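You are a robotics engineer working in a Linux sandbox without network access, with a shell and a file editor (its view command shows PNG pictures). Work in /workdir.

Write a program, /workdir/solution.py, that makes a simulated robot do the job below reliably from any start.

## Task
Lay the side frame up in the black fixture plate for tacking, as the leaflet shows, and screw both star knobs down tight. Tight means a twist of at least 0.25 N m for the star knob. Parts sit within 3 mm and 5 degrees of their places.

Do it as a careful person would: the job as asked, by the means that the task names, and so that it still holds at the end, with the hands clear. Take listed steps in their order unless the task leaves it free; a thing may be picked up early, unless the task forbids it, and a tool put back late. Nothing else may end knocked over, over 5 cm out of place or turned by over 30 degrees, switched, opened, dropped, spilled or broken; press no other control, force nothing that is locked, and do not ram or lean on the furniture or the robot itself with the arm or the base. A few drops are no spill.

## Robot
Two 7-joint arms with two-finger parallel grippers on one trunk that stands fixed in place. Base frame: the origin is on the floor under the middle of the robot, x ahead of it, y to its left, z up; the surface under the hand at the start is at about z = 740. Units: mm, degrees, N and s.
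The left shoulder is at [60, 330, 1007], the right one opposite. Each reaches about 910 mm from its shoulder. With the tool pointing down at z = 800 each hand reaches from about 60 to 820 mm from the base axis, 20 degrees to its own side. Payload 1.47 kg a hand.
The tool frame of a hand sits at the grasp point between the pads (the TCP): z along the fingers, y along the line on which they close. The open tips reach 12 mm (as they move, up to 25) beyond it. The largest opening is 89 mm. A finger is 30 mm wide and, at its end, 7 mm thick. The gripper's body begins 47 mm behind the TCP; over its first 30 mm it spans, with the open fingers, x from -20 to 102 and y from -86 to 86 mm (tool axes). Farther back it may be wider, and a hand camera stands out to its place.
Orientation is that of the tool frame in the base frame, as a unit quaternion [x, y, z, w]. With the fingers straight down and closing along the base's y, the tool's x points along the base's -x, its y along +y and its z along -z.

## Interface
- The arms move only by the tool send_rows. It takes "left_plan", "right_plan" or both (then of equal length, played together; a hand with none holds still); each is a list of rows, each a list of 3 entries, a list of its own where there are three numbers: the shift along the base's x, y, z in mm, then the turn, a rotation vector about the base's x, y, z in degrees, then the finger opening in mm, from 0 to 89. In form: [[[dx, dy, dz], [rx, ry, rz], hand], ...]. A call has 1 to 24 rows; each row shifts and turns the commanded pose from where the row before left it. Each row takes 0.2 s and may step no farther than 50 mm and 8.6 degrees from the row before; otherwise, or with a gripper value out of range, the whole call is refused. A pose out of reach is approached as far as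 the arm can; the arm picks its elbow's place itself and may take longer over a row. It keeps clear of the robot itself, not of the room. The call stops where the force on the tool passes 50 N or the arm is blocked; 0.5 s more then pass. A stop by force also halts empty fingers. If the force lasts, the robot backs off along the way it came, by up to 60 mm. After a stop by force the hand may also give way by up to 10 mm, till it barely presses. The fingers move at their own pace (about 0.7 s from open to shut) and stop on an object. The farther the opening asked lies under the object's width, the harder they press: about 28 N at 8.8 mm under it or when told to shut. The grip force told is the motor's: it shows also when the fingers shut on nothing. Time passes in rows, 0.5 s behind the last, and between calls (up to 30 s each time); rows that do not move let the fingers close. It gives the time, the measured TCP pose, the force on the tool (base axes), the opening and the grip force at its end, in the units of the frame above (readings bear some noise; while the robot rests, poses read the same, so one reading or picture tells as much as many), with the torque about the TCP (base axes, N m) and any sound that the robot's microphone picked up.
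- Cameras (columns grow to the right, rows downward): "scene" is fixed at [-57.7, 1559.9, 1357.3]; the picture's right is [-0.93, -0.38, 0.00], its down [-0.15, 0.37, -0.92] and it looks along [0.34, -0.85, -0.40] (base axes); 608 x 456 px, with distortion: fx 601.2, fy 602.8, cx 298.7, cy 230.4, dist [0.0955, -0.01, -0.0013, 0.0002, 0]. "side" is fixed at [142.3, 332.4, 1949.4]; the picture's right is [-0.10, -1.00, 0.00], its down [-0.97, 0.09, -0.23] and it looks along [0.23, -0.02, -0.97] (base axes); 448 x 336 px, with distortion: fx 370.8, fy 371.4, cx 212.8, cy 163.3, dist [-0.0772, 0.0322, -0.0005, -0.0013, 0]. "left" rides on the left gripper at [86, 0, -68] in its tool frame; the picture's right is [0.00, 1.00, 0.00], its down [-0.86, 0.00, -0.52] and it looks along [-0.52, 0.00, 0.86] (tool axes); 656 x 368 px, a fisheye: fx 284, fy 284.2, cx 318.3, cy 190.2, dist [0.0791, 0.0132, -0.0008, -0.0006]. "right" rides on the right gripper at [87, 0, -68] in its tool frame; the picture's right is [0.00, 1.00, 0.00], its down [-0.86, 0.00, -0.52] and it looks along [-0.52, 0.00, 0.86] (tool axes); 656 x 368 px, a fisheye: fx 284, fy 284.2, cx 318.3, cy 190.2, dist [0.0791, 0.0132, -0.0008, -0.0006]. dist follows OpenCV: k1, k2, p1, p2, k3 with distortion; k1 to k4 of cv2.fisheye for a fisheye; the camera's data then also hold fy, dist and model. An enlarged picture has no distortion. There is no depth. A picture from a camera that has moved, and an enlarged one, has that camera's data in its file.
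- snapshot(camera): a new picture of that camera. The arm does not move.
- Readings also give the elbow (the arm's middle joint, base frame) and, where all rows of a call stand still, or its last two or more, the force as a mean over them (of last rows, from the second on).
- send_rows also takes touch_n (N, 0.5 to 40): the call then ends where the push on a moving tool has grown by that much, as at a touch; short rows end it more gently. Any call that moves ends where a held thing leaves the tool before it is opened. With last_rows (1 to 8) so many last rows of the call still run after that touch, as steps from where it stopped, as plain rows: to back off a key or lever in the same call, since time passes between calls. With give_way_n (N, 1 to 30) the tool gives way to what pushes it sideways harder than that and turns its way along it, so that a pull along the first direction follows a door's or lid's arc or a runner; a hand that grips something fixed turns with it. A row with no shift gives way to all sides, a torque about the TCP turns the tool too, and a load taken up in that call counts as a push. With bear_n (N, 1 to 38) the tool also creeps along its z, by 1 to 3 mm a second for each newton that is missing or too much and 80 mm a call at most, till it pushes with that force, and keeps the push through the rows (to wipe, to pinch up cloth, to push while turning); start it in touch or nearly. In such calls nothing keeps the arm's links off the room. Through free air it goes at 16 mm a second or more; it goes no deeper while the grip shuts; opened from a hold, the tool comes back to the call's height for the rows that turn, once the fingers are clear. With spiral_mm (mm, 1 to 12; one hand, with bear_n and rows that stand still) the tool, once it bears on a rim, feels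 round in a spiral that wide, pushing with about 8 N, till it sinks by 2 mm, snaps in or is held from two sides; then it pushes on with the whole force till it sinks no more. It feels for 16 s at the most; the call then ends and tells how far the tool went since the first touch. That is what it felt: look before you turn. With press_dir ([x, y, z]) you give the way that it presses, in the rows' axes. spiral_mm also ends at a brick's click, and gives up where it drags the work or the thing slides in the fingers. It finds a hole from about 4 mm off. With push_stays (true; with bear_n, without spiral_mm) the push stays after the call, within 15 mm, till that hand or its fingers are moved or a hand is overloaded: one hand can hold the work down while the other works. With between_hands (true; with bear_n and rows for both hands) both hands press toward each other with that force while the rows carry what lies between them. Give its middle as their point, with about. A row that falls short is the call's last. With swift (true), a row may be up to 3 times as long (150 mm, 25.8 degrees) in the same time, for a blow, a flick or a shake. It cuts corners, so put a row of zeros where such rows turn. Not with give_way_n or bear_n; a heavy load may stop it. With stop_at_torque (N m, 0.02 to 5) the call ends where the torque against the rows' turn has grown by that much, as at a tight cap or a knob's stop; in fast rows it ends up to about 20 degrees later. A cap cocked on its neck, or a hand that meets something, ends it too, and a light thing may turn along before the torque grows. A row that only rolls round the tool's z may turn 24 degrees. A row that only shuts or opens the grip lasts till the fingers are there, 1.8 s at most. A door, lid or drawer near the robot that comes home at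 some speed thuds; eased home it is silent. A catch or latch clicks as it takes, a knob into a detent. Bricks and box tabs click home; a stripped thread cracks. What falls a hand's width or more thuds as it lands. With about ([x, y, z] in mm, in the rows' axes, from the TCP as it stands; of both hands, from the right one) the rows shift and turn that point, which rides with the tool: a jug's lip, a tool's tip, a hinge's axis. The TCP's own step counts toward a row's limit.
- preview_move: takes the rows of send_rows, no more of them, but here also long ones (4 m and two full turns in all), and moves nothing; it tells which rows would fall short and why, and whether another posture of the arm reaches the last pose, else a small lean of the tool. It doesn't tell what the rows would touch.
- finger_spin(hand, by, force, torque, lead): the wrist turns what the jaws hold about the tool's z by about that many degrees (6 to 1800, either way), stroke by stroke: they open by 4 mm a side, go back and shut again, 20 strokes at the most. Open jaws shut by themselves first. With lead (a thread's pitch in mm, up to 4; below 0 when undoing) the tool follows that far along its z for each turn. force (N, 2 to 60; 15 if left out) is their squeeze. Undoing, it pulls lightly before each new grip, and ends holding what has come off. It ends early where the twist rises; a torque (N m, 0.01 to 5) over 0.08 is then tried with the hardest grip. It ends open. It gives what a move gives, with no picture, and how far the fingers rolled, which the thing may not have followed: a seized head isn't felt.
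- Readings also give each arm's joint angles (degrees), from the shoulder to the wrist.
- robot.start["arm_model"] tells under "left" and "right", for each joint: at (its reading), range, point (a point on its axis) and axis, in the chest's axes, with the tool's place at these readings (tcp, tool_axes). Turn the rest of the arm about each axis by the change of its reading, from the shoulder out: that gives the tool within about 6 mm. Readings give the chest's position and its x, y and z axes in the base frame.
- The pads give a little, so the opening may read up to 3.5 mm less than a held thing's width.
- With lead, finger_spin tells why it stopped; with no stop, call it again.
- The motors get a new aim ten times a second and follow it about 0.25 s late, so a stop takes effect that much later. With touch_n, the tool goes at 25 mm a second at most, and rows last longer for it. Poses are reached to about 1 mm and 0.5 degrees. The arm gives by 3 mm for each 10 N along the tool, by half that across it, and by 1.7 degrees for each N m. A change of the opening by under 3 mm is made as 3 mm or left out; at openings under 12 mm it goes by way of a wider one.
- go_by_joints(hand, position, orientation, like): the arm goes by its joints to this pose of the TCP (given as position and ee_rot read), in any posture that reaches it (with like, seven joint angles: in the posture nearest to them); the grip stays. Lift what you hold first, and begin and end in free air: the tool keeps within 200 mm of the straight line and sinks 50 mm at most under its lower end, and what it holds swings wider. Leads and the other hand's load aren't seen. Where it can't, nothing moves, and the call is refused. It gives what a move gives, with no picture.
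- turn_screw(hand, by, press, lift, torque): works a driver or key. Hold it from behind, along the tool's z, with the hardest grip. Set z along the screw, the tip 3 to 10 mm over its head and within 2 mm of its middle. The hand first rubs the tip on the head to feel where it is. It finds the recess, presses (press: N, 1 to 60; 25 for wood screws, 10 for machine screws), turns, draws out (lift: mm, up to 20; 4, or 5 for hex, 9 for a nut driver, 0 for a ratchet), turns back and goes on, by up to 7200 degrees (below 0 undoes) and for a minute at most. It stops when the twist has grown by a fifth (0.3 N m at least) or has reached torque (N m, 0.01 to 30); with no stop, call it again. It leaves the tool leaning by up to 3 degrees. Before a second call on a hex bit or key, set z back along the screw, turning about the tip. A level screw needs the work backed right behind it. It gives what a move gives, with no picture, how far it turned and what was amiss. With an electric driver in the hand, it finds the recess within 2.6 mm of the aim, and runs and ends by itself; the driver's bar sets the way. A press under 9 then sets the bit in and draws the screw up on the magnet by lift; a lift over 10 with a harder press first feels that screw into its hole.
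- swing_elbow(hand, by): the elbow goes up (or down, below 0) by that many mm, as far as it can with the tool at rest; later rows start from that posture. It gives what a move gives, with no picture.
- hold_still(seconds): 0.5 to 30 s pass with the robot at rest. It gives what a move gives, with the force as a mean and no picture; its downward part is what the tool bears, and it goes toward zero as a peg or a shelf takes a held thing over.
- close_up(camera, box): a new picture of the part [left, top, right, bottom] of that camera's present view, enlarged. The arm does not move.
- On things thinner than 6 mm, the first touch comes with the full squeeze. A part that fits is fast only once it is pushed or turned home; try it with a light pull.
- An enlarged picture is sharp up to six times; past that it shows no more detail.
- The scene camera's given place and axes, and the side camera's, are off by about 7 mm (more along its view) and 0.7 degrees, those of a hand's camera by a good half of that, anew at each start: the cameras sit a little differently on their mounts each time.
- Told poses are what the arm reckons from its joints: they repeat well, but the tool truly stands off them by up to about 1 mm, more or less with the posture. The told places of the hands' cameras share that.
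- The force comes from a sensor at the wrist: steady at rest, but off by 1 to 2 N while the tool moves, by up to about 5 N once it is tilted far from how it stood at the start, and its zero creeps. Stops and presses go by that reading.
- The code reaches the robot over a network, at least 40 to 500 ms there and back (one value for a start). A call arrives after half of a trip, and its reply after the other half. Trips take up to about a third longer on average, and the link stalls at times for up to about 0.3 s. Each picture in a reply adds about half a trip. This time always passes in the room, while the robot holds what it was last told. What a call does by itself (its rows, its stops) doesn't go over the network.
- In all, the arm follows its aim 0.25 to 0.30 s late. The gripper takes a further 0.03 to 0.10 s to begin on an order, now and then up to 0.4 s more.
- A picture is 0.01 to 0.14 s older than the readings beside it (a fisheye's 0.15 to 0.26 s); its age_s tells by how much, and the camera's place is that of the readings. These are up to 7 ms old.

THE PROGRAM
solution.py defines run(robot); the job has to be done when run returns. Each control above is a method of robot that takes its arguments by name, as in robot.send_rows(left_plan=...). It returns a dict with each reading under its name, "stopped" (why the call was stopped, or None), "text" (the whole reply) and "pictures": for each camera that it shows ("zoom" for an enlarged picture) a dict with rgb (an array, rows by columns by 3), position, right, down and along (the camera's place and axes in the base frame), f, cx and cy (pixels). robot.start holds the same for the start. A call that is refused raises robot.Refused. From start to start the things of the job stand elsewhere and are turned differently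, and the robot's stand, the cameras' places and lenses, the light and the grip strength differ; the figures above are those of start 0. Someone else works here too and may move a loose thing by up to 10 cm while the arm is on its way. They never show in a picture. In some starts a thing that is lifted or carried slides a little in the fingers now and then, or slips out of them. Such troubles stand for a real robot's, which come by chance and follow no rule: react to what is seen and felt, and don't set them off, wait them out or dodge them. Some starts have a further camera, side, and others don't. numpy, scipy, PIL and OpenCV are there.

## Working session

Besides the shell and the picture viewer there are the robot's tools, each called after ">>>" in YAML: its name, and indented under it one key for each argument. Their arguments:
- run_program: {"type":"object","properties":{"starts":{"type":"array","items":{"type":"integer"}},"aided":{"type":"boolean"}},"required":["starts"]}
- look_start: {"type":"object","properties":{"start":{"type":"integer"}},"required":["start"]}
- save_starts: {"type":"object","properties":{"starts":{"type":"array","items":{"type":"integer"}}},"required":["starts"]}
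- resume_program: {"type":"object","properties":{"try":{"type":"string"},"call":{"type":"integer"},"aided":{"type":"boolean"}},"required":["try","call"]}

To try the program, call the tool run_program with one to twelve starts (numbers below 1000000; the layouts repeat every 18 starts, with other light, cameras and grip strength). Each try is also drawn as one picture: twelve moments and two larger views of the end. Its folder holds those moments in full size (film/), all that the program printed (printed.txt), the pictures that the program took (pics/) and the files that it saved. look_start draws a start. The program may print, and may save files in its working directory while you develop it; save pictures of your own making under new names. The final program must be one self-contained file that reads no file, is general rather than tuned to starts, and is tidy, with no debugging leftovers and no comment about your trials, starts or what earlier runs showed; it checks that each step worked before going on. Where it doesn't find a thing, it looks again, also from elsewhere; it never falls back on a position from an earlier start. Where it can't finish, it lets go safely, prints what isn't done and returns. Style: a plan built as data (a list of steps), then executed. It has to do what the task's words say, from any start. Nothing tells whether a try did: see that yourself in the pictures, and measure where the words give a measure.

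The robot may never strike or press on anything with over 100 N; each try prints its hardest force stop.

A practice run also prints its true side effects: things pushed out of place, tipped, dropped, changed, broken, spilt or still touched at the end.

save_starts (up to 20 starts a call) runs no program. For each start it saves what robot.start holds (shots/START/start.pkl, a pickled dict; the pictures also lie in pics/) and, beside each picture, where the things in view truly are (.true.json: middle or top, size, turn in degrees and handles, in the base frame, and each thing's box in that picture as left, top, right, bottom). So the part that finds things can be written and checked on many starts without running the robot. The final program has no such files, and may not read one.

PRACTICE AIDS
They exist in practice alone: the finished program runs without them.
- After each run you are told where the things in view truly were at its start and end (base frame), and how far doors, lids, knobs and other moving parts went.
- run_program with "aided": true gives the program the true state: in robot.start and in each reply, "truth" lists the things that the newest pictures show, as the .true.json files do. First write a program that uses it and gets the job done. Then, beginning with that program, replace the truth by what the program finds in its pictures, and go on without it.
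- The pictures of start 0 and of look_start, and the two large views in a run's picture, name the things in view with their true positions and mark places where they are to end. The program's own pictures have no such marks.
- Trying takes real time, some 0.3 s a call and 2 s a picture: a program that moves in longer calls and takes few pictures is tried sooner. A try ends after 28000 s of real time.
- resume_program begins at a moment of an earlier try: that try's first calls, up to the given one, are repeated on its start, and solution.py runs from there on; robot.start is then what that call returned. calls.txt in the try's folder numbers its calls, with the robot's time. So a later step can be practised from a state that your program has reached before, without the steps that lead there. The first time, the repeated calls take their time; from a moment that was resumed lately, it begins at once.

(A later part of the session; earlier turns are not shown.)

>>> run_program:
  starts: [0,1,2,3,4,5,6,7,8]

```text
start 0: the program ran to its end; ended at 38 s after 19 calls; force stops 0; side effects: none; picture: runs/008_start0/film.png
truly, at the start (base frame, mm): locating pin middle [652.0, -133.0, 782.0], turned 151.0 degrees; corner gusset middle [282.0, 575.0, 751.0], turned 131.0 degrees; locating pin middle [377.0, -133.0, 782.0], turned -85.0 degrees; corner gusset middle [406.0, 538.0, 751.0], turned -94.0 degrees; locating pin middle [643.0, 16.0, 782.0], turned 176.0 degrees; corner gusset middle [566.0, 553.0, 751.0], turned -90.0 degrees; locating pin middle [361.0, -89.0, 782.0], turned 118.0 degrees; corner gusset middle [299.0, 275.0, 751.0], turned 116.0 degrees; short cross tube middle [279.0, 55.0, 760.0], turned -24.0 degrees; short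 cross tube middle [317.0, -34.0, 760.0], turned 5.0 degrees; short cross tube middle [255.0, -172.0, 760.0], turned -69.0 degrees; drilled rail middle [389.0, 816.0, 760.0], turned 172.0 degrees; clamp bar middle [419.0, -4.0, 747.0], turned -95.0 degrees; thrust collar middle [457.0, 650.0, 746.0], turned 3.0 degrees; drilled rail middle [413.0, 728.0, 760.0], turned -1.0 degrees; clamp bar middle [473.0, -54.0, 747.0], turned -93.0 degrees
truly, at the end (base frame, mm): locating pin middle [652.0, -133.0, 782.0], turned 151.0 degrees; corner gusset middle [282.0, 575.0, 751.0], turned 131.0 degrees; locating pin middle [377.0, -133.0, 782.0], turned -85.0 degrees; corner gusset middle [406.0, 538.0, 751.0], turned -94.0 degrees; locating pin middle [643.0, 16.0, 782.0], turned 176.0 degrees; corner gusset middle [566.0, 553.0, 751.0], turned -90.0 degrees; locating pin middle [361.0, -89.0, 782.0], turned 118.0 degrees; corner gusset middle [299.0, 275.0, 751.0], turned 116.0 degrees; short cross tube middle [279.0, 55.0, 760.0], turned -24.0 degrees; short cross tube middle [317.0, -34.0, 760.0], turned 5.0 degrees; short cross tube middle [255.0, -172.0, 760.0], turned -69.0 degrees; drilled rail middle [389.0, 816.0, 760.0], turned 172.0 degrees; clamp bar middle [419.0, -4.0, 747.0], turned -95.0 degrees; thrust collar middle [457.0, 650.0, 746.0], turned 3.0 degrees; drilled rail middle [413.0, 728.0, 760.0], turned -1.0 degrees; clamp bar middle [473.0, -54.0, 747.0], turned -93.0 degrees
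left [ 330.  620. 1080.] [ 0.2 -0.3  0.1] [17.7, -28.6, -50.1, 113.8, -21.6, 85.8, -77.0] [-47. -16.   0. 115.  -0.  81. -97.] 3.9
right [ 481. -364. 1057.] [-0.2 -0.9  0.6] [11.7, -20.7, -27.0, 126.8, 22.8, 64.7, -82.7] [-20. -18.   0. 126.  33.  69. -91.] 8.2
right [ 487.  -61. 1057.] [ 0.3  0.6 -0.2] [13.3, -16.9, 17.9, 130.9, 9.0, 34.2, -6.6] [ 32. -16.   0. 131.  -0.  34.   0.] 11.0
right [ 364.   73. 1037.] [-0.8 -0.1  1.2] [6.8, -1.0, 53.7, 109.1, -19.8, 66.5, 80.8] [ 61.  -0.   0. 109. -21.  67.  81.] 13.6
right [ 250. -600. 1100.] [0.5 0.2 0. ] [-30.1, -30.2, -17.8, 121.6, -9.0, 87.3, 4.5] [-55. -28.   0. 122.  -0.  87.  -5.] 19.3
left [ 464.  694. 1057.] [-0.2  0.8 -0.1] [54.9, -20.2, -97.9, 103.8, 9.4, 61.2, -70.7] [-53.   5.   0. 103.  33.  67. -86.] 21.3
left [ 522.  395. 1057.] [ 0.2 -1.  -0.4] [9.0, -24.9, -15.3, 137.6, -12.7, 35.8, 9.5] [ -8. -24.   0. 138.   0.  35.  -0.] 24.4
reset [-7.4, -24.0, -0.3, 137.9, -0.9, 35.0, 0.8] 26.2 None
left [ 392.  223. 1037.] [-0.  -0.1  0.5] [-22.3, -30.4, 42.5, 127.4, 0.0, 78.4, 97.4] [ 30. -21.   0. 127. -19.  82. 116.] 29.1
left [ 424.  131. 1037.] [0.3 0.3 0.1] [27.6, -24.5, -4.0, 134.4, 12.6, 55.1, -45.1] [ 23. -25.   0. 135.  15.  55. -47.] 34.0
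left [ 483.  238. 1037.] [-0.4  0.2  0.4] [29.5, 2.4, -26.1, 102.2, 15.4, 90.3, -137.2] [   4.    2.    0.  102.   14.   90. -136.] 37.3

start 1: the program ran to its end; ended at 36 s after 19 calls; force stops 0; side effects: none; picture: runs/008_start1/film.png
truly, at the start (base frame, mm): locating pin middle [613.0, -160.0, 782.0], turned -148.0 degrees; corner gusset middle [286.0, 496.0, 751.0], turned -87.0 degrees; locating pin middle [578.0, 17.0, 782.0], turned -173.0 degrees; corner gusset middle [400.0, 518.0, 751.0], turned -90.0 degrees; locating pin middle [650.0, -12.0, 782.0], turned -23.0 degrees; corner gusset middle [536.0, 499.0, 751.0], turned 110.0 degrees; locating pin middle [300.0, -110.0, 782.0], turned 85.0 degrees; corner gusset middle [296.0, 267.0, 751.0], turned 168.0 degrees; short cross tube middle [295.0, -4.0, 760.0], turned -169.0 degrees; short cross tube middle [387.0, -306.0, 760.0], turned -157.0 degrees; short cross tube middle [407.0, -221.0, 760.0], turned -179.0 degrees; drilled rail middle [393.0, 619.0, 760.0], turned -1.0 degrees; clamp bar middle [407.0, -81.0, 747.0], turned -94.0 degrees; thrust collar middle [205.0, 340.0, 746.0], turned -19.0 degrees; drilled rail middle [396.0, 724.0, 760.0], turned -16.0 degrees; clamp bar middle [471.0, -62.0, 747.0], turned -80.0 degrees
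truly, at the end (base frame, mm): locating pin middle [613.0, -160.0, 782.0], turned -148.0 degrees; corner gusset middle [286.0, 496.0, 751.0], turned -87.0 degrees; locating pin middle [578.0, 17.0, 782.0], turned -173.0 degrees; corner gusset middle [400.0, 518.0, 751.0], turned -90.0 degrees; locating pin middle [650.0, -12.0, 782.0], turned -23.0 degrees; corner gusset middle [536.0, 499.0, 751.0], turned 110.0 degrees; locating pin middle [300.0, -110.0, 782.0], turned 85.0 degrees; corner gusset middle [296.0, 267.0, 751.0], turned 168.0 degrees; short cross tube middle [295.0, -4.0, 760.0], turned -169.0 degrees; short cross tube middle [387.0, -306.0, 760.0], turned -157.0 degrees; short cross tube middle [407.0, -221.0, 760.0], turned -179.0 degrees; drilled rail middle [393.0, 619.0, 760.0], turned -1.0 degrees; clamp bar middle [407.0, -81.0, 747.0], turned -94.0 degrees; thrust collar middle [205.0, 340.0, 746.0], turned -19.0 degrees; drilled rail middle [396.0, 724.0, 760.0], turned -16.0 degrees; clamp bar middle [471.0, -62.0, 747.0], turned -80.0 degrees
left [ 330.  620. 1080.] [-0.8  0.3 -0.3] [5.0, -23.1, -42.2, 114.4, -15.3, 83.4, -82.9] [-47. -16.   0. 115.  -0.  81. -97.] 3.9
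right [ 481. -364. 1057.] [ 0.1  0.2 -0. ] [44.7, -33.5, -52.2, 127.7, 2.4, 60.6, -66.5] [-20. -18.   0. 126.  33.  69. -91.] 7.9
right [ 487.  -61. 1057.] [-0.2 -0.4 -0.3] [39.9, -16.1, -7.1, 130.7, -4.1, 34.5, 3.2] [ 32. -16.   0. 131.   0.  34.  -0.] 10.5
right [ 364.   73. 1037.] [-0.1  0.  -0.3] [40.4, -0.2, 20.7, 108.8, -21.0, 67.1, 81.2] [ 61.  -0.   0. 109. -21.  67.  81.] 13.1
right [ 250. -600. 1100.] [-0.2 -0.1 -0.6] [-0.6, -38.9, -36.4, 120.8, -21.7, 91.9, 18.6] [-55. -28.   0. 122.   0.  87.  -5.] 18.5
left [ 464.  694. 1057.] [-0.2  0.4 -0.3] [3.0, 9.4, -61.0, 101.7, 40.5, 72.0, -91.0] [-53.   5.   0. 103.  33.  67. -86.] 20.7
left [ 522.  395. 1057.] [-0.8 -0.  -0.6] [1.3, -24.6, -8.5, 138.1, -7.3, 34.9, 5.5] [ -8. -24.   0. 138.  -0.  35.   0.] 23.3
reset [-5.9, -24.2, -1.9, 138.1, -1.8, 34.7, 1.3] 24.9 None
left [ 392.  223. 1037.] [-0.7 -0.5  0.6] [-23.1, -30.3, 43.2, 127.0, 0.3, 79.0, 97.3] [ 30. -21.   0. 127. -19.  82. 116.] 27.7
left [ 424.  131. 1037.] [0.1 0.5 0. ] [27.6, -24.6, -4.1, 134.6, 13.0, 54.9, -45.5] [ 23. -25.   0. 135.  15.  55. -47.] 32.4
left [ 483.  238. 1037.] [0.3 0.4 0.1] [29.4, 2.7, -25.8, 101.8, 15.0, 90.4, -136.9] [   4.    2.    0.  102.   14.   90. -136.] 35.7

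start 2: the program ran to its end; ended at 38 s after 19 calls; force stops 0; side effects: none; picture: runs/008_start2/film.png
truly, at the start (base frame, mm): locating pin middle [360.0, 42.0, 782.0], turned 161.0 degrees; corner gusset middle [262.0, 514.0, 751.0], turned -99.0 degrees; locating pin middle [567.0, 41.0, 782.0], turned -155.0 degrees; corner gusset middle [390.0, 492.0, 751.0], turned -71.0 degrees; locating pin middle [413.0, -221.0, 782.0], turned -1.0 degrees; corner gusset middle [576.0, 514.0, 751.0], turned -110.0 degrees; locating pin middle [635.0, -171.0, 782.0], turned -29.0 degrees; corner gusset middle [233.0, 237.0, 751.0], turned -35.0 degrees; short cross tube middle [214.0, 35.0, 760.0], turned 85.0 degrees; short cross tube middle [289.0, -43.0, 760.0], turned 92.0 degrees; short cross tube middle [318.0, -295.0, 760.0], turned 7.0 degrees; drilled rail middle [475.0, 608.0, 760.0], turned 0.0 degrees; clamp bar middle [423.0, -92.0, 747.0], turned -83.0 degrees; thrust collar middle [320.0, 330.0, 746.0], turned -2.0 degrees; drilled rail middle [456.0, 693.0, 760.0], turned -5.0 degrees; clamp bar middle [482.0, -53.0, 747.0], turned -91.0 degrees
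truly, at the end (base frame, mm): locating pin middle [360.0, 42.0, 782.0], turned 161.0 degrees; corner gusset middle [262.0, 514.0, 751.0], turned -99.0 degrees; locating pin middle [567.0, 41.0, 782.0], turned -155.0 degrees; corner gusset middle [390.0, 492.0, 751.0], turned -71.0 degrees; locating pin middle [413.0, -221.0, 782.0], turned -1.0 degrees; corner gusset middle [576.0, 514.0, 751.0], turned -110.0 degrees; locating pin middle [635.0, -171.0, 782.0], turned -29.0 degrees; corner gusset middle [233.0, 237.0, 751.0], turned -35.0 degrees; short cross tube middle [214.0, 35.0, 760.0], turned 85.0 degrees; short cross tube middle [289.0, -43.0, 760.0], turned 92.0 degrees; short cross tube middle [318.0, -295.0, 760.0], turned 7.0 degrees; drilled rail middle [475.0, 608.0, 760.0], turned 0.0 degrees; clamp bar middle [423.0, -92.0, 747.0], turned -83.0 degrees; thrust collar middle [320.0, 330.0, 746.0], turned -2.0 degrees; drilled rail middle [456.0, 693.0, 760.0], turned -5.0 degrees; clamp bar middle [482.0, -53.0, 747.0], turned -91.0 degrees
left [ 330.  620. 1080.] [ 0.1 -0.3 -0.6] [13.7, -26.7, -47.9, 114.2, -19.3, 84.7, -79.3] [-47. -16.   0. 115.   0.  81. -97.] 3.9
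right [ 481. -364. 1057.] [-0.5  0.2  0.5] [32.4, -26.9, -43.4, 127.6, 12.2, 61.6, -74.3] [-20. -18.   0. 126.  33.  69. -91.] 8.0
right [ 487.  -61. 1057.] [ 0.4 -0.2 -0.3] [29.4, -16.1, 2.7, 131.0, 1.2, 33.9, -0.8] [ 32. -16.   0. 131.  -0.  34.   0.] 10.8
right [ 364.   73. 1037.] [-0.1 -0.4  0.6] [28.4, -0.7, 32.5, 109.2, -20.6, 66.7, 81.3] [ 61.  -0.   0. 109. -21.  67.  81.] 13.4
right [ 250. -600. 1100.] [-0.8  0.5  0. ] [-11.5, -34.7, -30.3, 121.1, -16.5, 89.8, 12.1] [-55. -28.   0. 122.  -0.  87.  -5.] 19.0
left [ 464.  694. 1057.] [ 0.1 -0.1  0.2] [12.9, 14.1, -73.9, 101.3, 45.7, 75.0, -93.9] [-53.   5.   0. 103.  33.  67. -86.] 21.2
left [ 522.  395. 1057.] [ 0.1 -0.1  0.2] [6.8, -24.8, -13.4, 137.7, -11.0, 35.5, 8.1] [ -8. -24.   0. 138.  -0.  35.   0.] 24.2
reset [-7.8, -24.0, -0.2, 137.8, -0.3, 34.9, 0.2] 26.2 None
left [ 392.  223. 1037.] [-1.1 -0.7 -0.2] [-22.9, -30.8, 43.0, 127.5, 0.6, 78.5, 97.0] [ 30. -21.   0. 127. -19.  82. 116.] 29.0
left [ 424.  131. 1037.] [ 0.3 -0.   0.1] [27.5, -24.8, -4.0, 135.0, 13.1, 54.4, -45.6] [ 23. -25.   0. 135.  15.  55. -47.] 34.1
left [ 483.  238. 1037.] [0.6 0.2 0.2] [29.6, 2.4, -25.8, 102.2, 14.8, 89.9, -137.2] [   4.    2.    0.  102.   14.   90. -136.] 37.5

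start 3: the program ran to its end; ended at 36 s after 19 calls; force stops 0; side effects: none; picture: runs/008_start3/film.png
truly, at the start (base frame, mm): locating pin middle [510.0, -71.0, 782.0], turned 91.0 degrees; corner gusset middle [387.0, 535.0, 751.0], turned -93.0 degrees; locating pin middle [767.0, -118.0, 782.0], turned -139.0 degrees; corner gusset middle [490.0, 491.0, 751.0], turned -86.0 degrees; locating pin middle [703.0, 38.0, 782.0], turned -73.0 degrees; corner gusset middle [619.0, 504.0, 751.0], turned 155.0 degrees; locating pin middle [625.0, -221.0, 782.0], turned 130.0 degrees; corner gusset middle [358.0, 243.0, 751.0], turned -135.0 degrees; short cross tube middle [368.0, -16.0, 760.0], turned 0.0 degrees; short cross tube middle [415.0, -80.0, 760.0], turned 0.0 degrees; short cross tube middle [467.0, -141.0, 760.0], turned 2.0 degrees; drilled rail middle [505.0, 610.0, 760.0], turned 0.0 degrees; clamp bar middle [528.0, 33.0, 747.0], turned 178.0 degrees; thrust collar middle [342.0, 344.0, 746.0], turned -85.0 degrees; drilled rail middle [539.0, 732.0, 760.0], turned 10.0 degrees; clamp bar middle [572.0, -80.0, 747.0], turned -90.0 degrees
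truly, at the end (base frame, mm): locating pin middle [510.0, -71.0, 782.0], turned 91.0 degrees; corner gusset middle [387.0, 535.0, 751.0], turned -93.0 degrees; locating pin middle [767.0, -118.0, 782.0], turned -139.0 degrees; corner gusset middle [490.0, 491.0, 751.0], turned -86.0 degrees; locating pin middle [703.0, 38.0, 782.0], turned -73.0 degrees; corner gusset middle [619.0, 504.0, 751.0], turned 155.0 degrees; locating pin middle [625.0, -221.0, 782.0], turned 130.0 degrees; corner gusset middle [358.0, 243.0, 751.0], turned -135.0 degrees; short cross tube middle [368.0, -16.0, 760.0], turned 0.0 degrees; short cross tube middle [415.0, -80.0, 760.0], turned 0.0 degrees; short cross tube middle [467.0, -141.0, 760.0], turned 2.0 degrees; drilled rail middle [505.0, 610.0, 760.0], turned 0.0 degrees; clamp bar middle [528.0, 33.0, 747.0], turned 178.0 degrees; thrust collar middle [342.0, 344.0, 746.0], turned -85.0 degrees; drilled rail middle [539.0, 732.0, 760.0], turned 10.0 degrees; clamp bar middle [572.0, -80.0, 747.0], turned -90.0 degrees
left [ 330.  620. 1080.] [-0.5  0.   0. ] [29.4, -36.9, -55.5, 113.0, -29.4, 89.9, -69.8] [-47. -16.   0. 115.   0.  81. -97.] 3.9
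right [ 481. -364. 1057.] [-0.3 -0.5  0.1] [6.5, -19.8, -22.6, 126.7, 24.9, 65.4, -84.4] [-20. -18.   0. 126.  33.  69. -91.] 7.9
right [ 487.  -61. 1057.] [0.4 0.1 0.6] [9.0, -17.2, 21.7, 130.3, 11.2, 35.2, -8.2] [ 32. -16.   0. 131.  -0.  34.   0.] 10.5
right [ 364.   73. 1037.] [-0.4  0.5  0.1] [-0.5, -0.8, 61.3, 109.1, -20.4, 66.5, 80.9] [ 61.  -0.   0. 109. -21.  67.  81.] 12.9
right [ 250. -600. 1100.] [-0.1 -0.3 -1. ] [-36.4, -29.3, -13.5, 121.7, -6.6, 86.9, 2.2] [-55. -28.   0. 122.  -0.  87.  -5.] 18.3
left [ 464.  694. 1057.] [0.7 0.2 0.1] [53.3, -36.0, -87.6, 103.9, -10.9, 61.2, -56.8] [-53.   5.   0. 103.  33.  67. -86.] 20.3
left [ 522.  395. 1057.] [-0.8  0.2 -0.9] [21.1, -27.0, -26.2, 137.2, -21.8, 37.3, 16.6] [ -8. -24.   0. 138.   0.  35.  -0.] 22.9
reset [-7.6, -24.3, -0.3, 138.3, -0.9, 34.5, 0.8] 25.0 None
left [ 392.  223. 1037.] [-0.1 -1.   0.4] [-22.3, -30.2, 42.5, 127.2, 0.2, 78.7, 97.4] [ 30. -21.   0. 127. -19.  82. 116.] 27.8
left [ 424.  131. 1037.] [0.5 0.8 1.2] [27.7, -24.5, -4.3, 134.3, 12.9, 55.4, -45.1] [ 23. -25.   0. 135.  15.  55. -47.] 32.6
left [ 483.  238. 1037.] [-0.8  0.2  0.2] [29.8, 2.4, -26.2, 102.3, 15.2, 90.3, -137.4] [   4.    2.    0.  102.   14.   90. -136.] 35.8

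start 4: the program ran to its end; ended at 33 s after 19 calls; force stops 0; side effects: none; picture: runs/008_start4/film.png
truly, at the start (base frame, mm): locating pin middle [641.0, -264.0, 782.0], turned -43.0 degrees; corner gusset middle [421.0, 524.0, 751.0], turned -101.0 degrees; locating pin middle [608.0, -214.0, 782.0], turned 115.0 degrees; corner gusset middle [739.0, 506.0, 751.0], turned 175.0 degrees; locating pin middle [551.0, 34.0, 782.0], turned 95.0 degrees; corner gusset middle [606.0, 513.0, 751.0], turned 61.0 degrees; locating pin middle [732.0, 71.0, 782.0], turned 175.0 degrees; corner gusset middle [410.0, 278.0, 751.0], turned -76.0 degrees; short cross tube middle [450.0, -14.0, 760.0], turned 1.0 degrees; short cross tube middle [488.0, -89.0, 760.0], turned 0.0 degrees; short cross tube middle [519.0, -194.0, 760.0], turned -111.0 degrees; drilled rail middle [569.0, 612.0, 760.0], turned -1.0 degrees; clamp bar middle [797.0, -103.0, 747.0], turned -50.0 degrees; thrust collar middle [744.0, 292.0, 746.0], turned -99.0 degrees; drilled rail middle [568.0, 731.0, 760.0], turned 6.0 degrees; clamp bar middle [633.0, -89.0, 747.0], turned -88.0 degrees
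truly, at the end (base frame, mm): locating pin middle [641.0, -264.0, 782.0], turned -43.0 degrees; corner gusset middle [421.0, 524.0, 751.0], turned -101.0 degrees; locating pin middle [608.0, -214.0, 782.0], turned 115.0 degrees; corner gusset middle [739.0, 506.0, 751.0], turned 175.0 degrees; locating pin middle [551.0, 34.0, 782.0], turned 95.0 degrees; corner gusset middle [606.0, 513.0, 751.0], turned 61.0 degrees; locating pin middle [732.0, 71.0, 782.0], turned 175.0 degrees; corner gusset middle [410.0, 278.0, 751.0], turned -76.0 degrees; short cross tube middle [450.0, -14.0, 760.0], turned 1.0 degrees; short cross tube middle [488.0, -89.0, 760.0], turned 0.0 degrees; short cross tube middle [519.0, -194.0, 760.0], turned -111.0 degrees; drilled rail middle [569.0, 612.0, 760.0], turned -1.0 degrees; clamp bar middle [797.0, -103.0, 747.0], turned -50.0 degrees; thrust collar middle [744.0, 292.0, 746.0], turned -99.0 degrees; drilled rail middle [568.0, 731.0, 760.0], turned 6.0 degrees; clamp bar middle [633.0, -89.0, 747.0], turned -88.0 degrees
left [ 330.  620. 1080.] [-0.8 -0.5  0.1] [13.0, -26.5, -47.5, 114.2, -19.0, 84.8, -79.7] [-47. -16.   0. 115.  -0.  81. -97.] 3.8
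right [ 481. -364. 1057.] [-0.7 -0.2  0.3] [28.1, -25.3, -40.3, 127.6, 15.2, 62.1, -76.7] [-20. -18.   0. 126.  33.  69. -91.] 7.7
right [ 487.  -61. 1057.] [ 0.2  0.6 -1.3] [26.3, -15.8, 5.5, 130.5, 3.0, 34.7, -2.5] [ 32. -16.   0. 131.  -0.  34.   0.] 10.1
right [ 364.   73. 1037.] [ 0.2 -0.8  2. ] [24.8, -0.3, 36.2, 108.6, -21.0, 67.4, 81.4] [ 61.  -0.   0. 109. -21.  67.  81.] 12.2
right [ 250. -600. 1100.] [-0.5 -0.3 -1.4] [-16.0, -33.1, -27.5, 121.3, -14.5, 88.9, 10.5] [-55. -28.   0. 122.   0.  87.  -5.] 17.3
left [ 464.  694. 1057.] [-0.5  2.  -0. ] [12.0, 14.7, -73.7, 100.9, 46.4, 75.6, -94.8] [-53.   5.   0. 103.  33.  67. -86.] 19.1
left [ 522.  395. 1057.] [ 0.  -1.6  0.1] [7.2, -24.7, -13.6, 137.5, -10.7, 35.7, 8.3] [ -8. -24.   0. 138.  -0.  35.   0.] 21.4
reset [-6.5, -24.0, -1.2, 137.5, -0.6, 35.5, 0.6] 22.8 None
left [ 392.  223. 1037.] [ 0.3  0.  -0.2] [-23.8, -30.4, 43.8, 127.0, 0.3, 78.9, 97.4] [ 30. -21.   0. 127. -19.  82. 116.] 25.5
left [ 424.  131. 1037.] [-0.4 -1.  -0.1] [27.2, -24.5, -3.6, 134.5, 13.1, 55.1, -45.4] [ 23. -25.   0. 135.  15.  55. -47.] 30.0
left [ 483.  238. 1037.] [0.4 1.3 0.3] [28.8, 2.7, -25.4, 101.8, 15.1, 90.5, -137.5] [   4.    2.    0.  102.   14.   90. -136.] 32.9

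start 5: the program ran to its end; ended at 33 s after 19 calls; force stops 0; side effects: none; picture: runs/008_start5/film.png
truly, at the start (base frame, mm): locating pin middle [687.0, 105.0, 782.0], turned 22.0 degrees; corner gusset middle [389.0, 351.0, 751.0], turned 10.0 degrees; locating pin middle [383.0, 56.0, 782.0], turned -106.0 degrees; corner gusset middle [508.0, 400.0, 751.0], turned -109.0 degrees; locating pin middle [403.0, -255.0, 782.0], turned -71.0 degrees; corner gusset middle [620.0, 421.0, 751.0], turned -88.0 degrees; locating pin middle [506.0, -146.0, 782.0], turned 171.0 degrees; corner gusset middle [374.0, 136.0, 751.0], turned 169.0 degrees; short cross tube middle [428.0, -383.0, 760.0], turned -119.0 degrees; short cross tube middle [399.0, -97.0, 760.0], turned -4.0 degrees; short cross tube middle [742.0, -332.0, 760.0], turned -177.0 degrees; drilled rail middle [469.0, 508.0, 760.0], turned -2.0 degrees; clamp bar middle [325.0, -245.0, 747.0], turned -93.0 degrees; thrust collar middle [311.0, 301.0, 746.0], turned 113.0 degrees; drilled rail middle [492.0, 600.0, 760.0], turned 178.0 degrees; clamp bar middle [572.0, -219.0, 747.0], turned -90.0 degrees
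truly, at the end (base frame, mm): locating pin middle [687.0, 105.0, 782.0], turned 22.0 degrees; corner gusset middle [389.0, 351.0, 751.0], turned 10.0 degrees; locating pin middle [383.0, 56.0, 782.0], turned -106.0 degrees; corner gusset middle [508.0, 400.0, 751.0], turned -109.0 degrees; locating pin middle [403.0, -255.0, 782.0], turned -71.0 degrees; corner gusset middle [620.0, 421.0, 751.0], turned -88.0 degrees; locating pin middle [506.0, -146.0, 782.0], turned 171.0 degrees; corner gusset middle [374.0, 136.0, 751.0], turned 169.0 degrees; short cross tube middle [428.0, -383.0, 760.0], turned -119.0 degrees; short cross tube middle [399.0, -97.0, 760.0], turned -4.0 degrees; short cross tube middle [742.0, -332.0, 760.0], turned -177.0 degrees; drilled rail middle [469.0, 508.0, 760.0], turned -2.0 degrees; clamp bar middle [325.0, -245.0, 747.0], turned -93.0 degrees; thrust collar middle [311.0, 301.0, 746.0], turned 113.0 degrees; drilled rail middle [492.0, 600.0, 760.0], turned 178.0 degrees; clamp bar middle [572.0, -219.0, 747.0], turned -90.0 degrees
left [ 330.  620. 1080.] [-0.4 -0.1  0. ] [-14.8, -18.6, -27.0, 114.9, -8.3, 81.6, -89.2] [-47. -16.   0. 115.  -0.  81. -97.] 3.9
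right [ 481. -364. 1057.] [-0.2 -0.4  0.2] [35.7, -28.3, -46.0, 127.6, 10.0, 61.3, -72.6] [-20. -18.   0. 126.  33.  69. -91.] 7.7
right [ 487.  -61. 1057.] [-0.1  0.4 -0.4] [32.0, -16.0, 0.3, 130.8, -0.1, 34.3, 0.3] [ 32. -16.   0. 131.  -0.  34.   0.] 9.8
right [ 364.   73. 1037.] [ 0.4 -1.4  0.3] [31.5, -0.6, 29.4, 109.1, -20.9, 66.9, 81.0] [ 61.  -0.   0. 109. -21.  67.  81.] 11.7
right [ 250. -600. 1100.] [-0.6  1.9  0.1] [-8.7, -35.4, -31.7, 120.9, -17.7, 90.6, 14.6] [-55. -28.   0. 122.   0.  87.  -5.] 16.6
left [ 464.  694. 1057.] [ 0.6 -0.5  0.4] [-18.2, 6.3, -37.3, 101.8, 36.3, 70.0, -88.9] [-53.   5.   0. 103.  33.  67. -86.] 19.1
left [ 522.  395. 1057.] [-0.6  0.8 -0.4] [-12.6, -24.1, 4.4, 137.7, 2.5, 35.3, -1.5] [ -8. -24.   0. 138.   0.  35.  -0.] 21.2
reset [-8.6, -24.1, 0.6, 137.7, -0.3, 35.4, 0.7] 22.9 None
left [ 392.  223. 1037.] [ 0.2 -0.2  0.5] [-23.5, -30.8, 43.4, 127.3, 0.6, 78.5, 96.5] [ 30. -21.   0. 127. -19.  82. 116.] 25.5
left [ 424.  131. 1037.] [-0.2 -0.1  0.2] [27.1, -24.7, -3.6, 134.7, 13.1, 54.9, -45.4] [ 23. -25.   0. 135.  15.  55. -47.] 29.8
left [ 483.  238. 1037.] [ 0.1 -0.1  0.3] [29.0, 2.7, -25.3, 101.8, 14.9, 90.5, -137.6] [   4.    2.    0.  102.   14.   90. -136.] 32.6

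start 6: the program ran to its end; ended at 40 s after 19 calls; force stops 0; side effects: none; picture: runs/008_start6/film.png
truly, at the start (base frame, mm): locating pin middle [589.0, 113.0, 782.0], turned -92.0 degrees; corner gusset middle [265.0, 488.0, 751.0], turned -33.0 degrees; locating pin middle [411.0, -275.0, 782.0], turned 119.0 degrees; corner gusset middle [391.0, 506.0, 751.0], turned -74.0 degrees; locating pin middle [554.0, 26.0, 782.0], turned 60.0 degrees; corner gusset middle [584.0, 496.0, 751.0], turned 178.0 degrees; locating pin middle [580.0, -233.0, 782.0], turned 95.0 degrees; corner gusset middle [279.0, 247.0, 751.0], turned -131.0 degrees; short cross tube middle [282.0, -7.0, 760.0], turned -5.0 degrees; short cross tube middle [314.0, -129.0, 760.0], turned 9.0 degrees; short cross tube middle [321.0, -226.0, 760.0], turned 141.0 degrees; drilled rail middle [402.0, 603.0, 760.0], turned 1.0 degrees; clamp bar middle [423.0, -88.0, 747.0], turned -95.0 degrees; thrust collar middle [486.0, 520.0, 746.0], turned 107.0 degrees; drilled rail middle [446.0, 785.0, 760.0], turned 139.0 degrees; clamp bar middle [469.0, -86.0, 747.0], turned -90.0 degrees
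truly, at the end (base frame, mm): locating pin middle [589.0, 113.0, 782.0], turned -92.0 degrees; corner gusset middle [265.0, 488.0, 751.0], turned -33.0 degrees; locating pin middle [411.0, -275.0, 782.0], turned 119.0 degrees; corner gusset middle [391.0, 506.0, 751.0], turned -74.0 degrees; locating pin middle [554.0, 26.0, 782.0], turned 60.0 degrees; corner gusset middle [584.0, 496.0, 751.0], turned 178.0 degrees; locating pin middle [580.0, -233.0, 782.0], turned 95.0 degrees; corner gusset middle [279.0, 247.0, 751.0], turned -131.0 degrees; short cross tube middle [282.0, -7.0, 760.0], turned -5.0 degrees; short cross tube middle [314.0, -129.0, 760.0], turned 9.0 degrees; short cross tube middle [321.0, -226.0, 760.0], turned 141.0 degrees; drilled rail middle [402.0, 603.0, 760.0], turned 1.0 degrees; clamp bar middle [423.0, -88.0, 747.0], turned -95.0 degrees; thrust collar middle [486.0, 520.0, 746.0], turned 107.0 degrees; drilled rail middle [446.0, 785.0, 760.0], turned 139.0 degrees; clamp bar middle [469.0, -86.0, 747.0], turned -90.0 degrees
left [ 330.  620. 1080.] [ 0.2 -0.6 -0.4] [36.4, -43.4, -57.0, 112.4, -35.1, 93.9, -64.5] [-47. -16.   0. 115.  -0.  81. -97.] 4.0
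right [ 481. -364. 1057.] [-0.7 -0.1 -0.1] [41.8, -31.9, -50.3, 127.9, 5.0, 60.7, -68.5] [-20. -18.   0. 126.  33.  69. -91.] 8.1
right [ 487.  -61. 1057.] [ 1.2 -2.  -0.2] [38.7, -16.2, -6.4, 131.0, -2.7, 34.1, 1.3] [ 32. -16.   0. 131.   0.  34.  -0.] 11.7
right [ 364.   73. 1037.] [-0.1  1.3  0.2] [38.8, 0.1, 22.2, 108.4, -20.7, 67.2, 81.3] [ 61.  -0.   0. 109. -21.  67.  81.] 15.1
right [ 250. -600. 1100.] [-0.9  0.3 -0.1] [-1.8, -38.3, -35.7, 120.7, -21.2, 91.8, 17.8] [-55. -28.   0. 122.   0.  87.  -5.] 21.0
left [ 464.  694. 1057.] [-0.3  0.4 -0.1] [54.6, -46.8, -82.5, 103.3, -24.1, 64.3, -47.9] [-53.   5.   0. 103.  33.  67. -86.] 23.0
left [ 522.  395. 1057.] [-0.6  0.1 -0.6] [31.5, -29.7, -34.9, 136.6, -30.0, 39.7, 22.3] [ -8. -24.   0. 138.  -0.  35.   0.] 25.8
reset [-7.5, -24.1, -0.4, 137.9, -0.4, 35.0, 0.3] 28.1 None
left [ 392.  223. 1037.] [-0.6  0.  -0.2] [-22.7, -30.2, 43.1, 127.2, -0.2, 78.9, 97.6] [ 30. -21.   0. 127. -19.  82. 116.] 30.9
left [ 424.  131. 1037.] [-0.2 -0.1 -0.2] [27.6, -24.6, -4.0, 134.6, 12.9, 54.9, -45.3] [ 23. -25.   0. 135.  15.  55. -47.] 35.9
left [ 483.  238. 1037.] [0.7 0.5 0.3] [29.3, 2.6, -25.8, 102.0, 15.2, 90.3, -137.2] [   4.    2.    0.  102.   14.   90. -136.] 39.3

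start 7: the program ran to its end; ended at 34 s after 19 calls; force stops 0; side effects: none; picture: runs/008_start7/film.png
truly, at the start (base frame, mm): locating pin middle [607.0, -104.0, 782.0], turned -140.0 degrees; corner gusset middle [276.0, 517.0, 751.0], turned 77.0 degrees; locating pin middle [498.0, -71.0, 782.0], turned 20.0 degrees; corner gusset middle [380.0, 529.0, 751.0], turned -91.0 degrees; locating pin middle [230.0, -216.0, 782.0], turned 137.0 degrees; corner gusset middle [557.0, 497.0, 751.0], turned -142.0 degrees; locating pin middle [473.0, -174.0, 782.0], turned -130.0 degrees; corner gusset middle [266.0, 259.0, 751.0], turned 2.0 degrees; short cross tube middle [323.0, -20.0, 760.0], turned 7.0 degrees; short cross tube middle [281.0, -146.0, 760.0], turned 9.0 degrees; short cross tube middle [375.0, -271.0, 760.0], turned 167.0 degrees; drilled rail middle [397.0, 608.0, 760.0], turned 0.0 degrees; clamp bar middle [419.0, -64.0, 747.0], turned -93.0 degrees; thrust collar middle [227.0, 400.0, 746.0], turned 128.0 degrees; drilled rail middle [448.0, 726.0, 760.0], turned -1.0 degrees; clamp bar middle [622.0, 35.0, 747.0], turned -91.0 degrees
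truly, at the end (base frame, mm): locating pin middle [607.0, -104.0, 782.0], turned -140.0 degrees; corner gusset middle [276.0, 517.0, 751.0], turned 77.0 degrees; locating pin middle [498.0, -71.0, 782.0], turned 20.0 degrees; corner gusset middle [380.0, 529.0, 751.0], turned -91.0 degrees; locating pin middle [230.0, -216.0, 782.0], turned 137.0 degrees; corner gusset middle [557.0, 497.0, 751.0], turned -142.0 degrees; locating pin middle [473.0, -174.0, 782.0], turned -130.0 degrees; corner gusset middle [266.0, 259.0, 751.0], turned 2.0 degrees; short cross tube middle [323.0, -20.0, 760.0], turned 7.0 degrees; short cross tube middle [281.0, -146.0, 760.0], turned 9.0 degrees; short cross tube middle [375.0, -271.0, 760.0], turned 167.0 degrees; drilled rail middle [397.0, 608.0, 760.0], turned 0.0 degrees; clamp bar middle [419.0, -64.0, 747.0], turned -93.0 degrees; thrust collar middle [227.0, 400.0, 746.0], turned 128.0 degrees; drilled rail middle [448.0, 726.0, 760.0], turned -1.0 degrees; clamp bar middle [622.0, 35.0, 747.0], turned -91.0 degrees
left [ 330.  620. 1080.] [ 0.7 -0.6  0.6] [24.1, -32.8, -53.3, 113.4, -25.6, 87.7, -73.3] [-47. -16.   0. 115.   0.  81. -97.] 3.9
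right [ 481. -364. 1057.] [ 0.1 -0.4 -0. ] [44.1, -33.0, -51.9, 127.6, 3.1, 60.8, -67.0] [-20. -18.   0. 126.  33.  69. -91.] 7.8
right [ 487.  -61. 1057.] [-0.1  0.4 -0.4] [39.2, -16.0, -6.3, 130.6, -4.0, 34.6, 3.2] [ 32. -16.   0. 131.   0.  34.  -0.] 10.2
right [ 364.   73. 1037.] [-0.4 -0.4 -0.1] [39.6, -0.3, 21.5, 108.9, -21.2, 67.1, 81.5] [ 61.  -0.   0. 109. -21.  67.  81.] 12.5
right [ 250. -600. 1100.] [ 0.1  0.4 -0.6] [-0.9, -38.6, -36.4, 120.6, -21.3, 91.9, 18.0] [-55. -28.   0. 122.   0.  87.  -5.] 17.7
left [ 464.  694. 1057.] [-0.1  0.6  0.3] [53.1, -30.3, -90.6, 103.9, -3.6, 60.8, -61.7] [-53.   5.   0. 103.  33.  67. -86.] 19.6
left [ 522.  395. 1057.] [-0.1  0.5  0.5] [16.4, -26.1, -22.2, 137.4, -17.9, 36.5, 12.9] [ -8. -24.   0. 138.   0.  35.  -0.] 22.1
reset [-7.7, -24.1, -0.3, 137.8, -0.1, 35.0, -0.4] 23.7 None
left [ 392.  223. 1037.] [-0.7  0.  -0.2] [-23.2, -30.7, 43.3, 127.4, 0.4, 78.6, 97.1] [ 30. -21.   0. 127. -19.  82. 116.] 26.4
left [ 424.  131. 1037.] [ 0.9 -0.5  1. ] [27.3, -24.4, -3.8, 134.3, 13.1, 55.1, -45.4] [ 23. -25.   0. 135.  15.  55. -47.] 31.1
left [ 483.  238. 1037.] [ 0.   1.1 -1.1] [29.1, 2.5, -25.6, 102.3, 15.0, 90.0, -137.3] [   4.    2.    0.  102.   14.   90. -136.] 34.1

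start 8: the program ran to its end; ended at 33 s after 19 calls; force stops 0; side effects: none; picture: runs/008_start8/film.png
truly, at the start (base frame, mm): locating pin middle [656.0, -193.0, 782.0], turned -115.0 degrees; corner gusset middle [381.0, 414.0, 751.0], turned -111.0 degrees; locating pin middle [569.0, -50.0, 782.0], turned -14.0 degrees; corner gusset middle [491.0, 460.0, 751.0], turned -93.0 degrees; locating pin middle [616.0, -18.0, 782.0], turned 52.0 degrees; corner gusset middle [602.0, 454.0, 751.0], turned -83.0 degrees; locating pin middle [691.0, 22.0, 782.0], turned -54.0 degrees; corner gusset middle [358.0, 194.0, 751.0], turned -48.0 degrees; short cross tube middle [391.0, -47.0, 760.0], turned 27.0 degrees; short cross tube middle [398.0, -163.0, 760.0], turned -15.0 degrees; short cross tube middle [424.0, -254.0, 760.0], turned 19.0 degrees; drilled rail middle [505.0, 560.0, 760.0], turned 0.0 degrees; clamp bar middle [522.0, -111.0, 747.0], turned -89.0 degrees; thrust collar middle [386.0, 284.0, 746.0], turned 95.0 degrees; drilled rail middle [471.0, 738.0, 760.0], turned -43.0 degrees; clamp bar middle [675.0, -264.0, 747.0], turned 11.0 degrees
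truly, at the end (base frame, mm): locating pin middle [656.0, -193.0, 782.0], turned -115.0 degrees; corner gusset middle [381.0, 414.0, 751.0], turned -111.0 degrees; locating pin middle [569.0, -50.0, 782.0], turned -14.0 degrees; corner gusset middle [491.0, 460.0, 751.0], turned -93.0 degrees; locating pin middle [616.0, -18.0, 782.0], turned 52.0 degrees; corner gusset middle [602.0, 454.0, 751.0], turned -83.0 degrees; locating pin middle [691.0, 22.0, 782.0], turned -54.0 degrees; corner gusset middle [358.0, 194.0, 751.0], turned -48.0 degrees; short cross tube middle [391.0, -47.0, 760.0], turned 27.0 degrees; short cross tube middle [398.0, -163.0, 760.0], turned -15.0 degrees; short cross tube middle [424.0, -254.0, 760.0], turned 19.0 degrees; drilled rail middle [505.0, 560.0, 760.0], turned 0.0 degrees; clamp bar middle [522.0, -111.0, 747.0], turned -89.0 degrees; thrust collar middle [386.0, 284.0, 746.0], turned 95.0 degrees; drilled rail middle [471.0, 738.0, 760.0], turned -43.0 degrees; clamp bar middle [675.0, -264.0, 747.0], turned 11.0 degrees
left [ 330.  620. 1080.] [ 0.   0.5 -0.6] [29.6, -37.2, -55.5, 113.2, -29.9, 89.9, -69.6] [-47. -16.   0. 115.  -0.  81. -97.] 3.8
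right [ 481. -364. 1057.] [-0.6 -0.1  0.4] [26.6, -24.4, -39.0, 127.2, 15.9, 62.7, -77.4] [-20. -18.   0. 126.  33.  69. -91.] 7.7
right [ 487.  -61. 1057.] [ 0.6 -0.4 -1.1] [24.5, -16.0, 7.3, 130.8, 3.3, 34.2, -2.5] [ 32. -16.   0. 131.  -0.  34.  -0.] 9.9
right [ 364.   73. 1037.] [-0.1  0.1  0.6] [22.5, -0.3, 38.6, 108.8, -21.1, 67.1, 81.2] [ 61.  -0.   0. 109. -21.  67.  81.] 11.9
right [ 250. -600. 1100.] [-0.6  0.4  0. ] [-17.8, -32.7, -26.4, 121.2, -13.6, 88.8, 10.0] [-55. -28.   0. 122.  -0.  87.  -5.] 16.9
left [ 464.  694. 1057.] [-0.2  0.4  0.3] [53.2, -36.7, -87.4, 103.8, -11.1, 61.5, -56.7] [-53.   5.   0. 103.  33.  67. -86.] 18.8
left [ 522.  395. 1057.] [-0.4 -0.4 -0.8] [21.1, -26.8, -26.1, 137.1, -21.4, 37.6, 15.8] [ -8. -24.   0. 138.   0.  35.  -0.] 21.0
reset [-7.8, -24.2, -0.1, 138.2, -0.4, 34.7, 0.1] 22.6 None
left [ 392.  223. 1037.] [-0.  -0.2  1. ] [-22.6, -30.3, 42.5, 127.1, 0.5, 78.8, 97.1] [ 30. -21.   0. 127. -19.  82. 116.] 25.2
left [ 424.  131. 1037.] [ 0.4  0.6 -1. ] [27.6, -24.6, -4.3, 134.8, 13.4, 54.7, -45.7] [ 23. -25.   0. 135.  15.  55. -47.] 29.6
left [ 483.  238. 1037.] [-0.2  0.7 -0.4] [29.8, 2.0, -26.1, 102.7, 14.8, 89.7, -137.2] [   4.    2.    0.  102.   14.   90. -136.] 32.4
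```

```bash
cd /workdir; ls runs; cat runs/*_start5/printed.txt
```

```text
002_start0
003_start0
004_start0
005_start0
006_start0
007_start0
008_start0
008_start1
008_start2
008_start3
008_start4
008_start5
008_start6
008_start7
008_start8
left [ 330.  620. 1080.] [-0.4 -0.1  0. ] [-14.8, -18.6, -27.0, 114.9, -8.3, 81.6, -89.2] [-47. -16.   0. 115.  -0.  81. -97.] 3.9
right [ 481. -364. 1057.] [-0.2 -0.4  0.2] [35.7, -28.3, -46.0, 127.6, 10.0, 61.3, -72.6] [-20. -18.   0. 126.  33.  69. -91.] 7.7
right [ 487.  -61. 1057.] [-0.1  0.4 -0.4] [32.0, -16.0, 0.3, 130.8, -0.1, 34.3, 0.3] [ 32. -16.   0. 131.  -0.  34.   0.] 9.8
right [ 364.   73. 1037.] [ 0.4 -1.4  0.3] [31.5, -0.6, 29.4, 109.1, -20.9, 66.9, 81.0] [ 61.  -0.   0. 109. -21.  67.  81.] 11.7
right [ 250. -600. 1100.] [-0.6  1.9  0.1] [-8.7, -35.4, -31.7, 120.9, -17.7, 90.6, 14.6] [-55. -28.   0. 122.   0.  87.  -5.] 16.6
left [ 464.  694. 1057.] [ 0.6 -0.5  0.4] [-18.2, 6.3, -37.3, 101.8, 36.3, 70.0, -88.9] [-53.   5.   0. 103.  33.  67. -86.] 19.1
left [ 522.  395. 1057.] [-0.6  0.8 -0.4] [-12.6, -24.1, 4.4, 137.7, 2.5, 35.3, -1.5] [ -8. -24.   0. 138.   0.  35.  -0.] 21.2
reset [-8.6, -24.1, 0.6, 137.7, -0.3, 35.4, 0.7] 22.9 None
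left [ 392.  223. 1037.] [ 0.2 -0.2  0.5] [-23.5, -30.8, 43.4, 127.3, 0.6, 78.5, 96.5] [ 30. -21.   0. 127. -19.  82. 116.] 25.5
left [ 424.  131. 1037.] [-0.2 -0.1  0.2] [27.1, -24.7, -3.6, 134.7, 13.1, 54.9, -45.4] [ 23. -25.   0. 135.  15.  55. -47.] 29.8
left [ 483.  238. 1037.] [ 0.1 -0.1  0.3] [29.0, 2.7, -25.3, 101.8, 14.9, 90.5, -137.6] [   4.    2.    0.  102.   14.   90. -136.] 32.6
```

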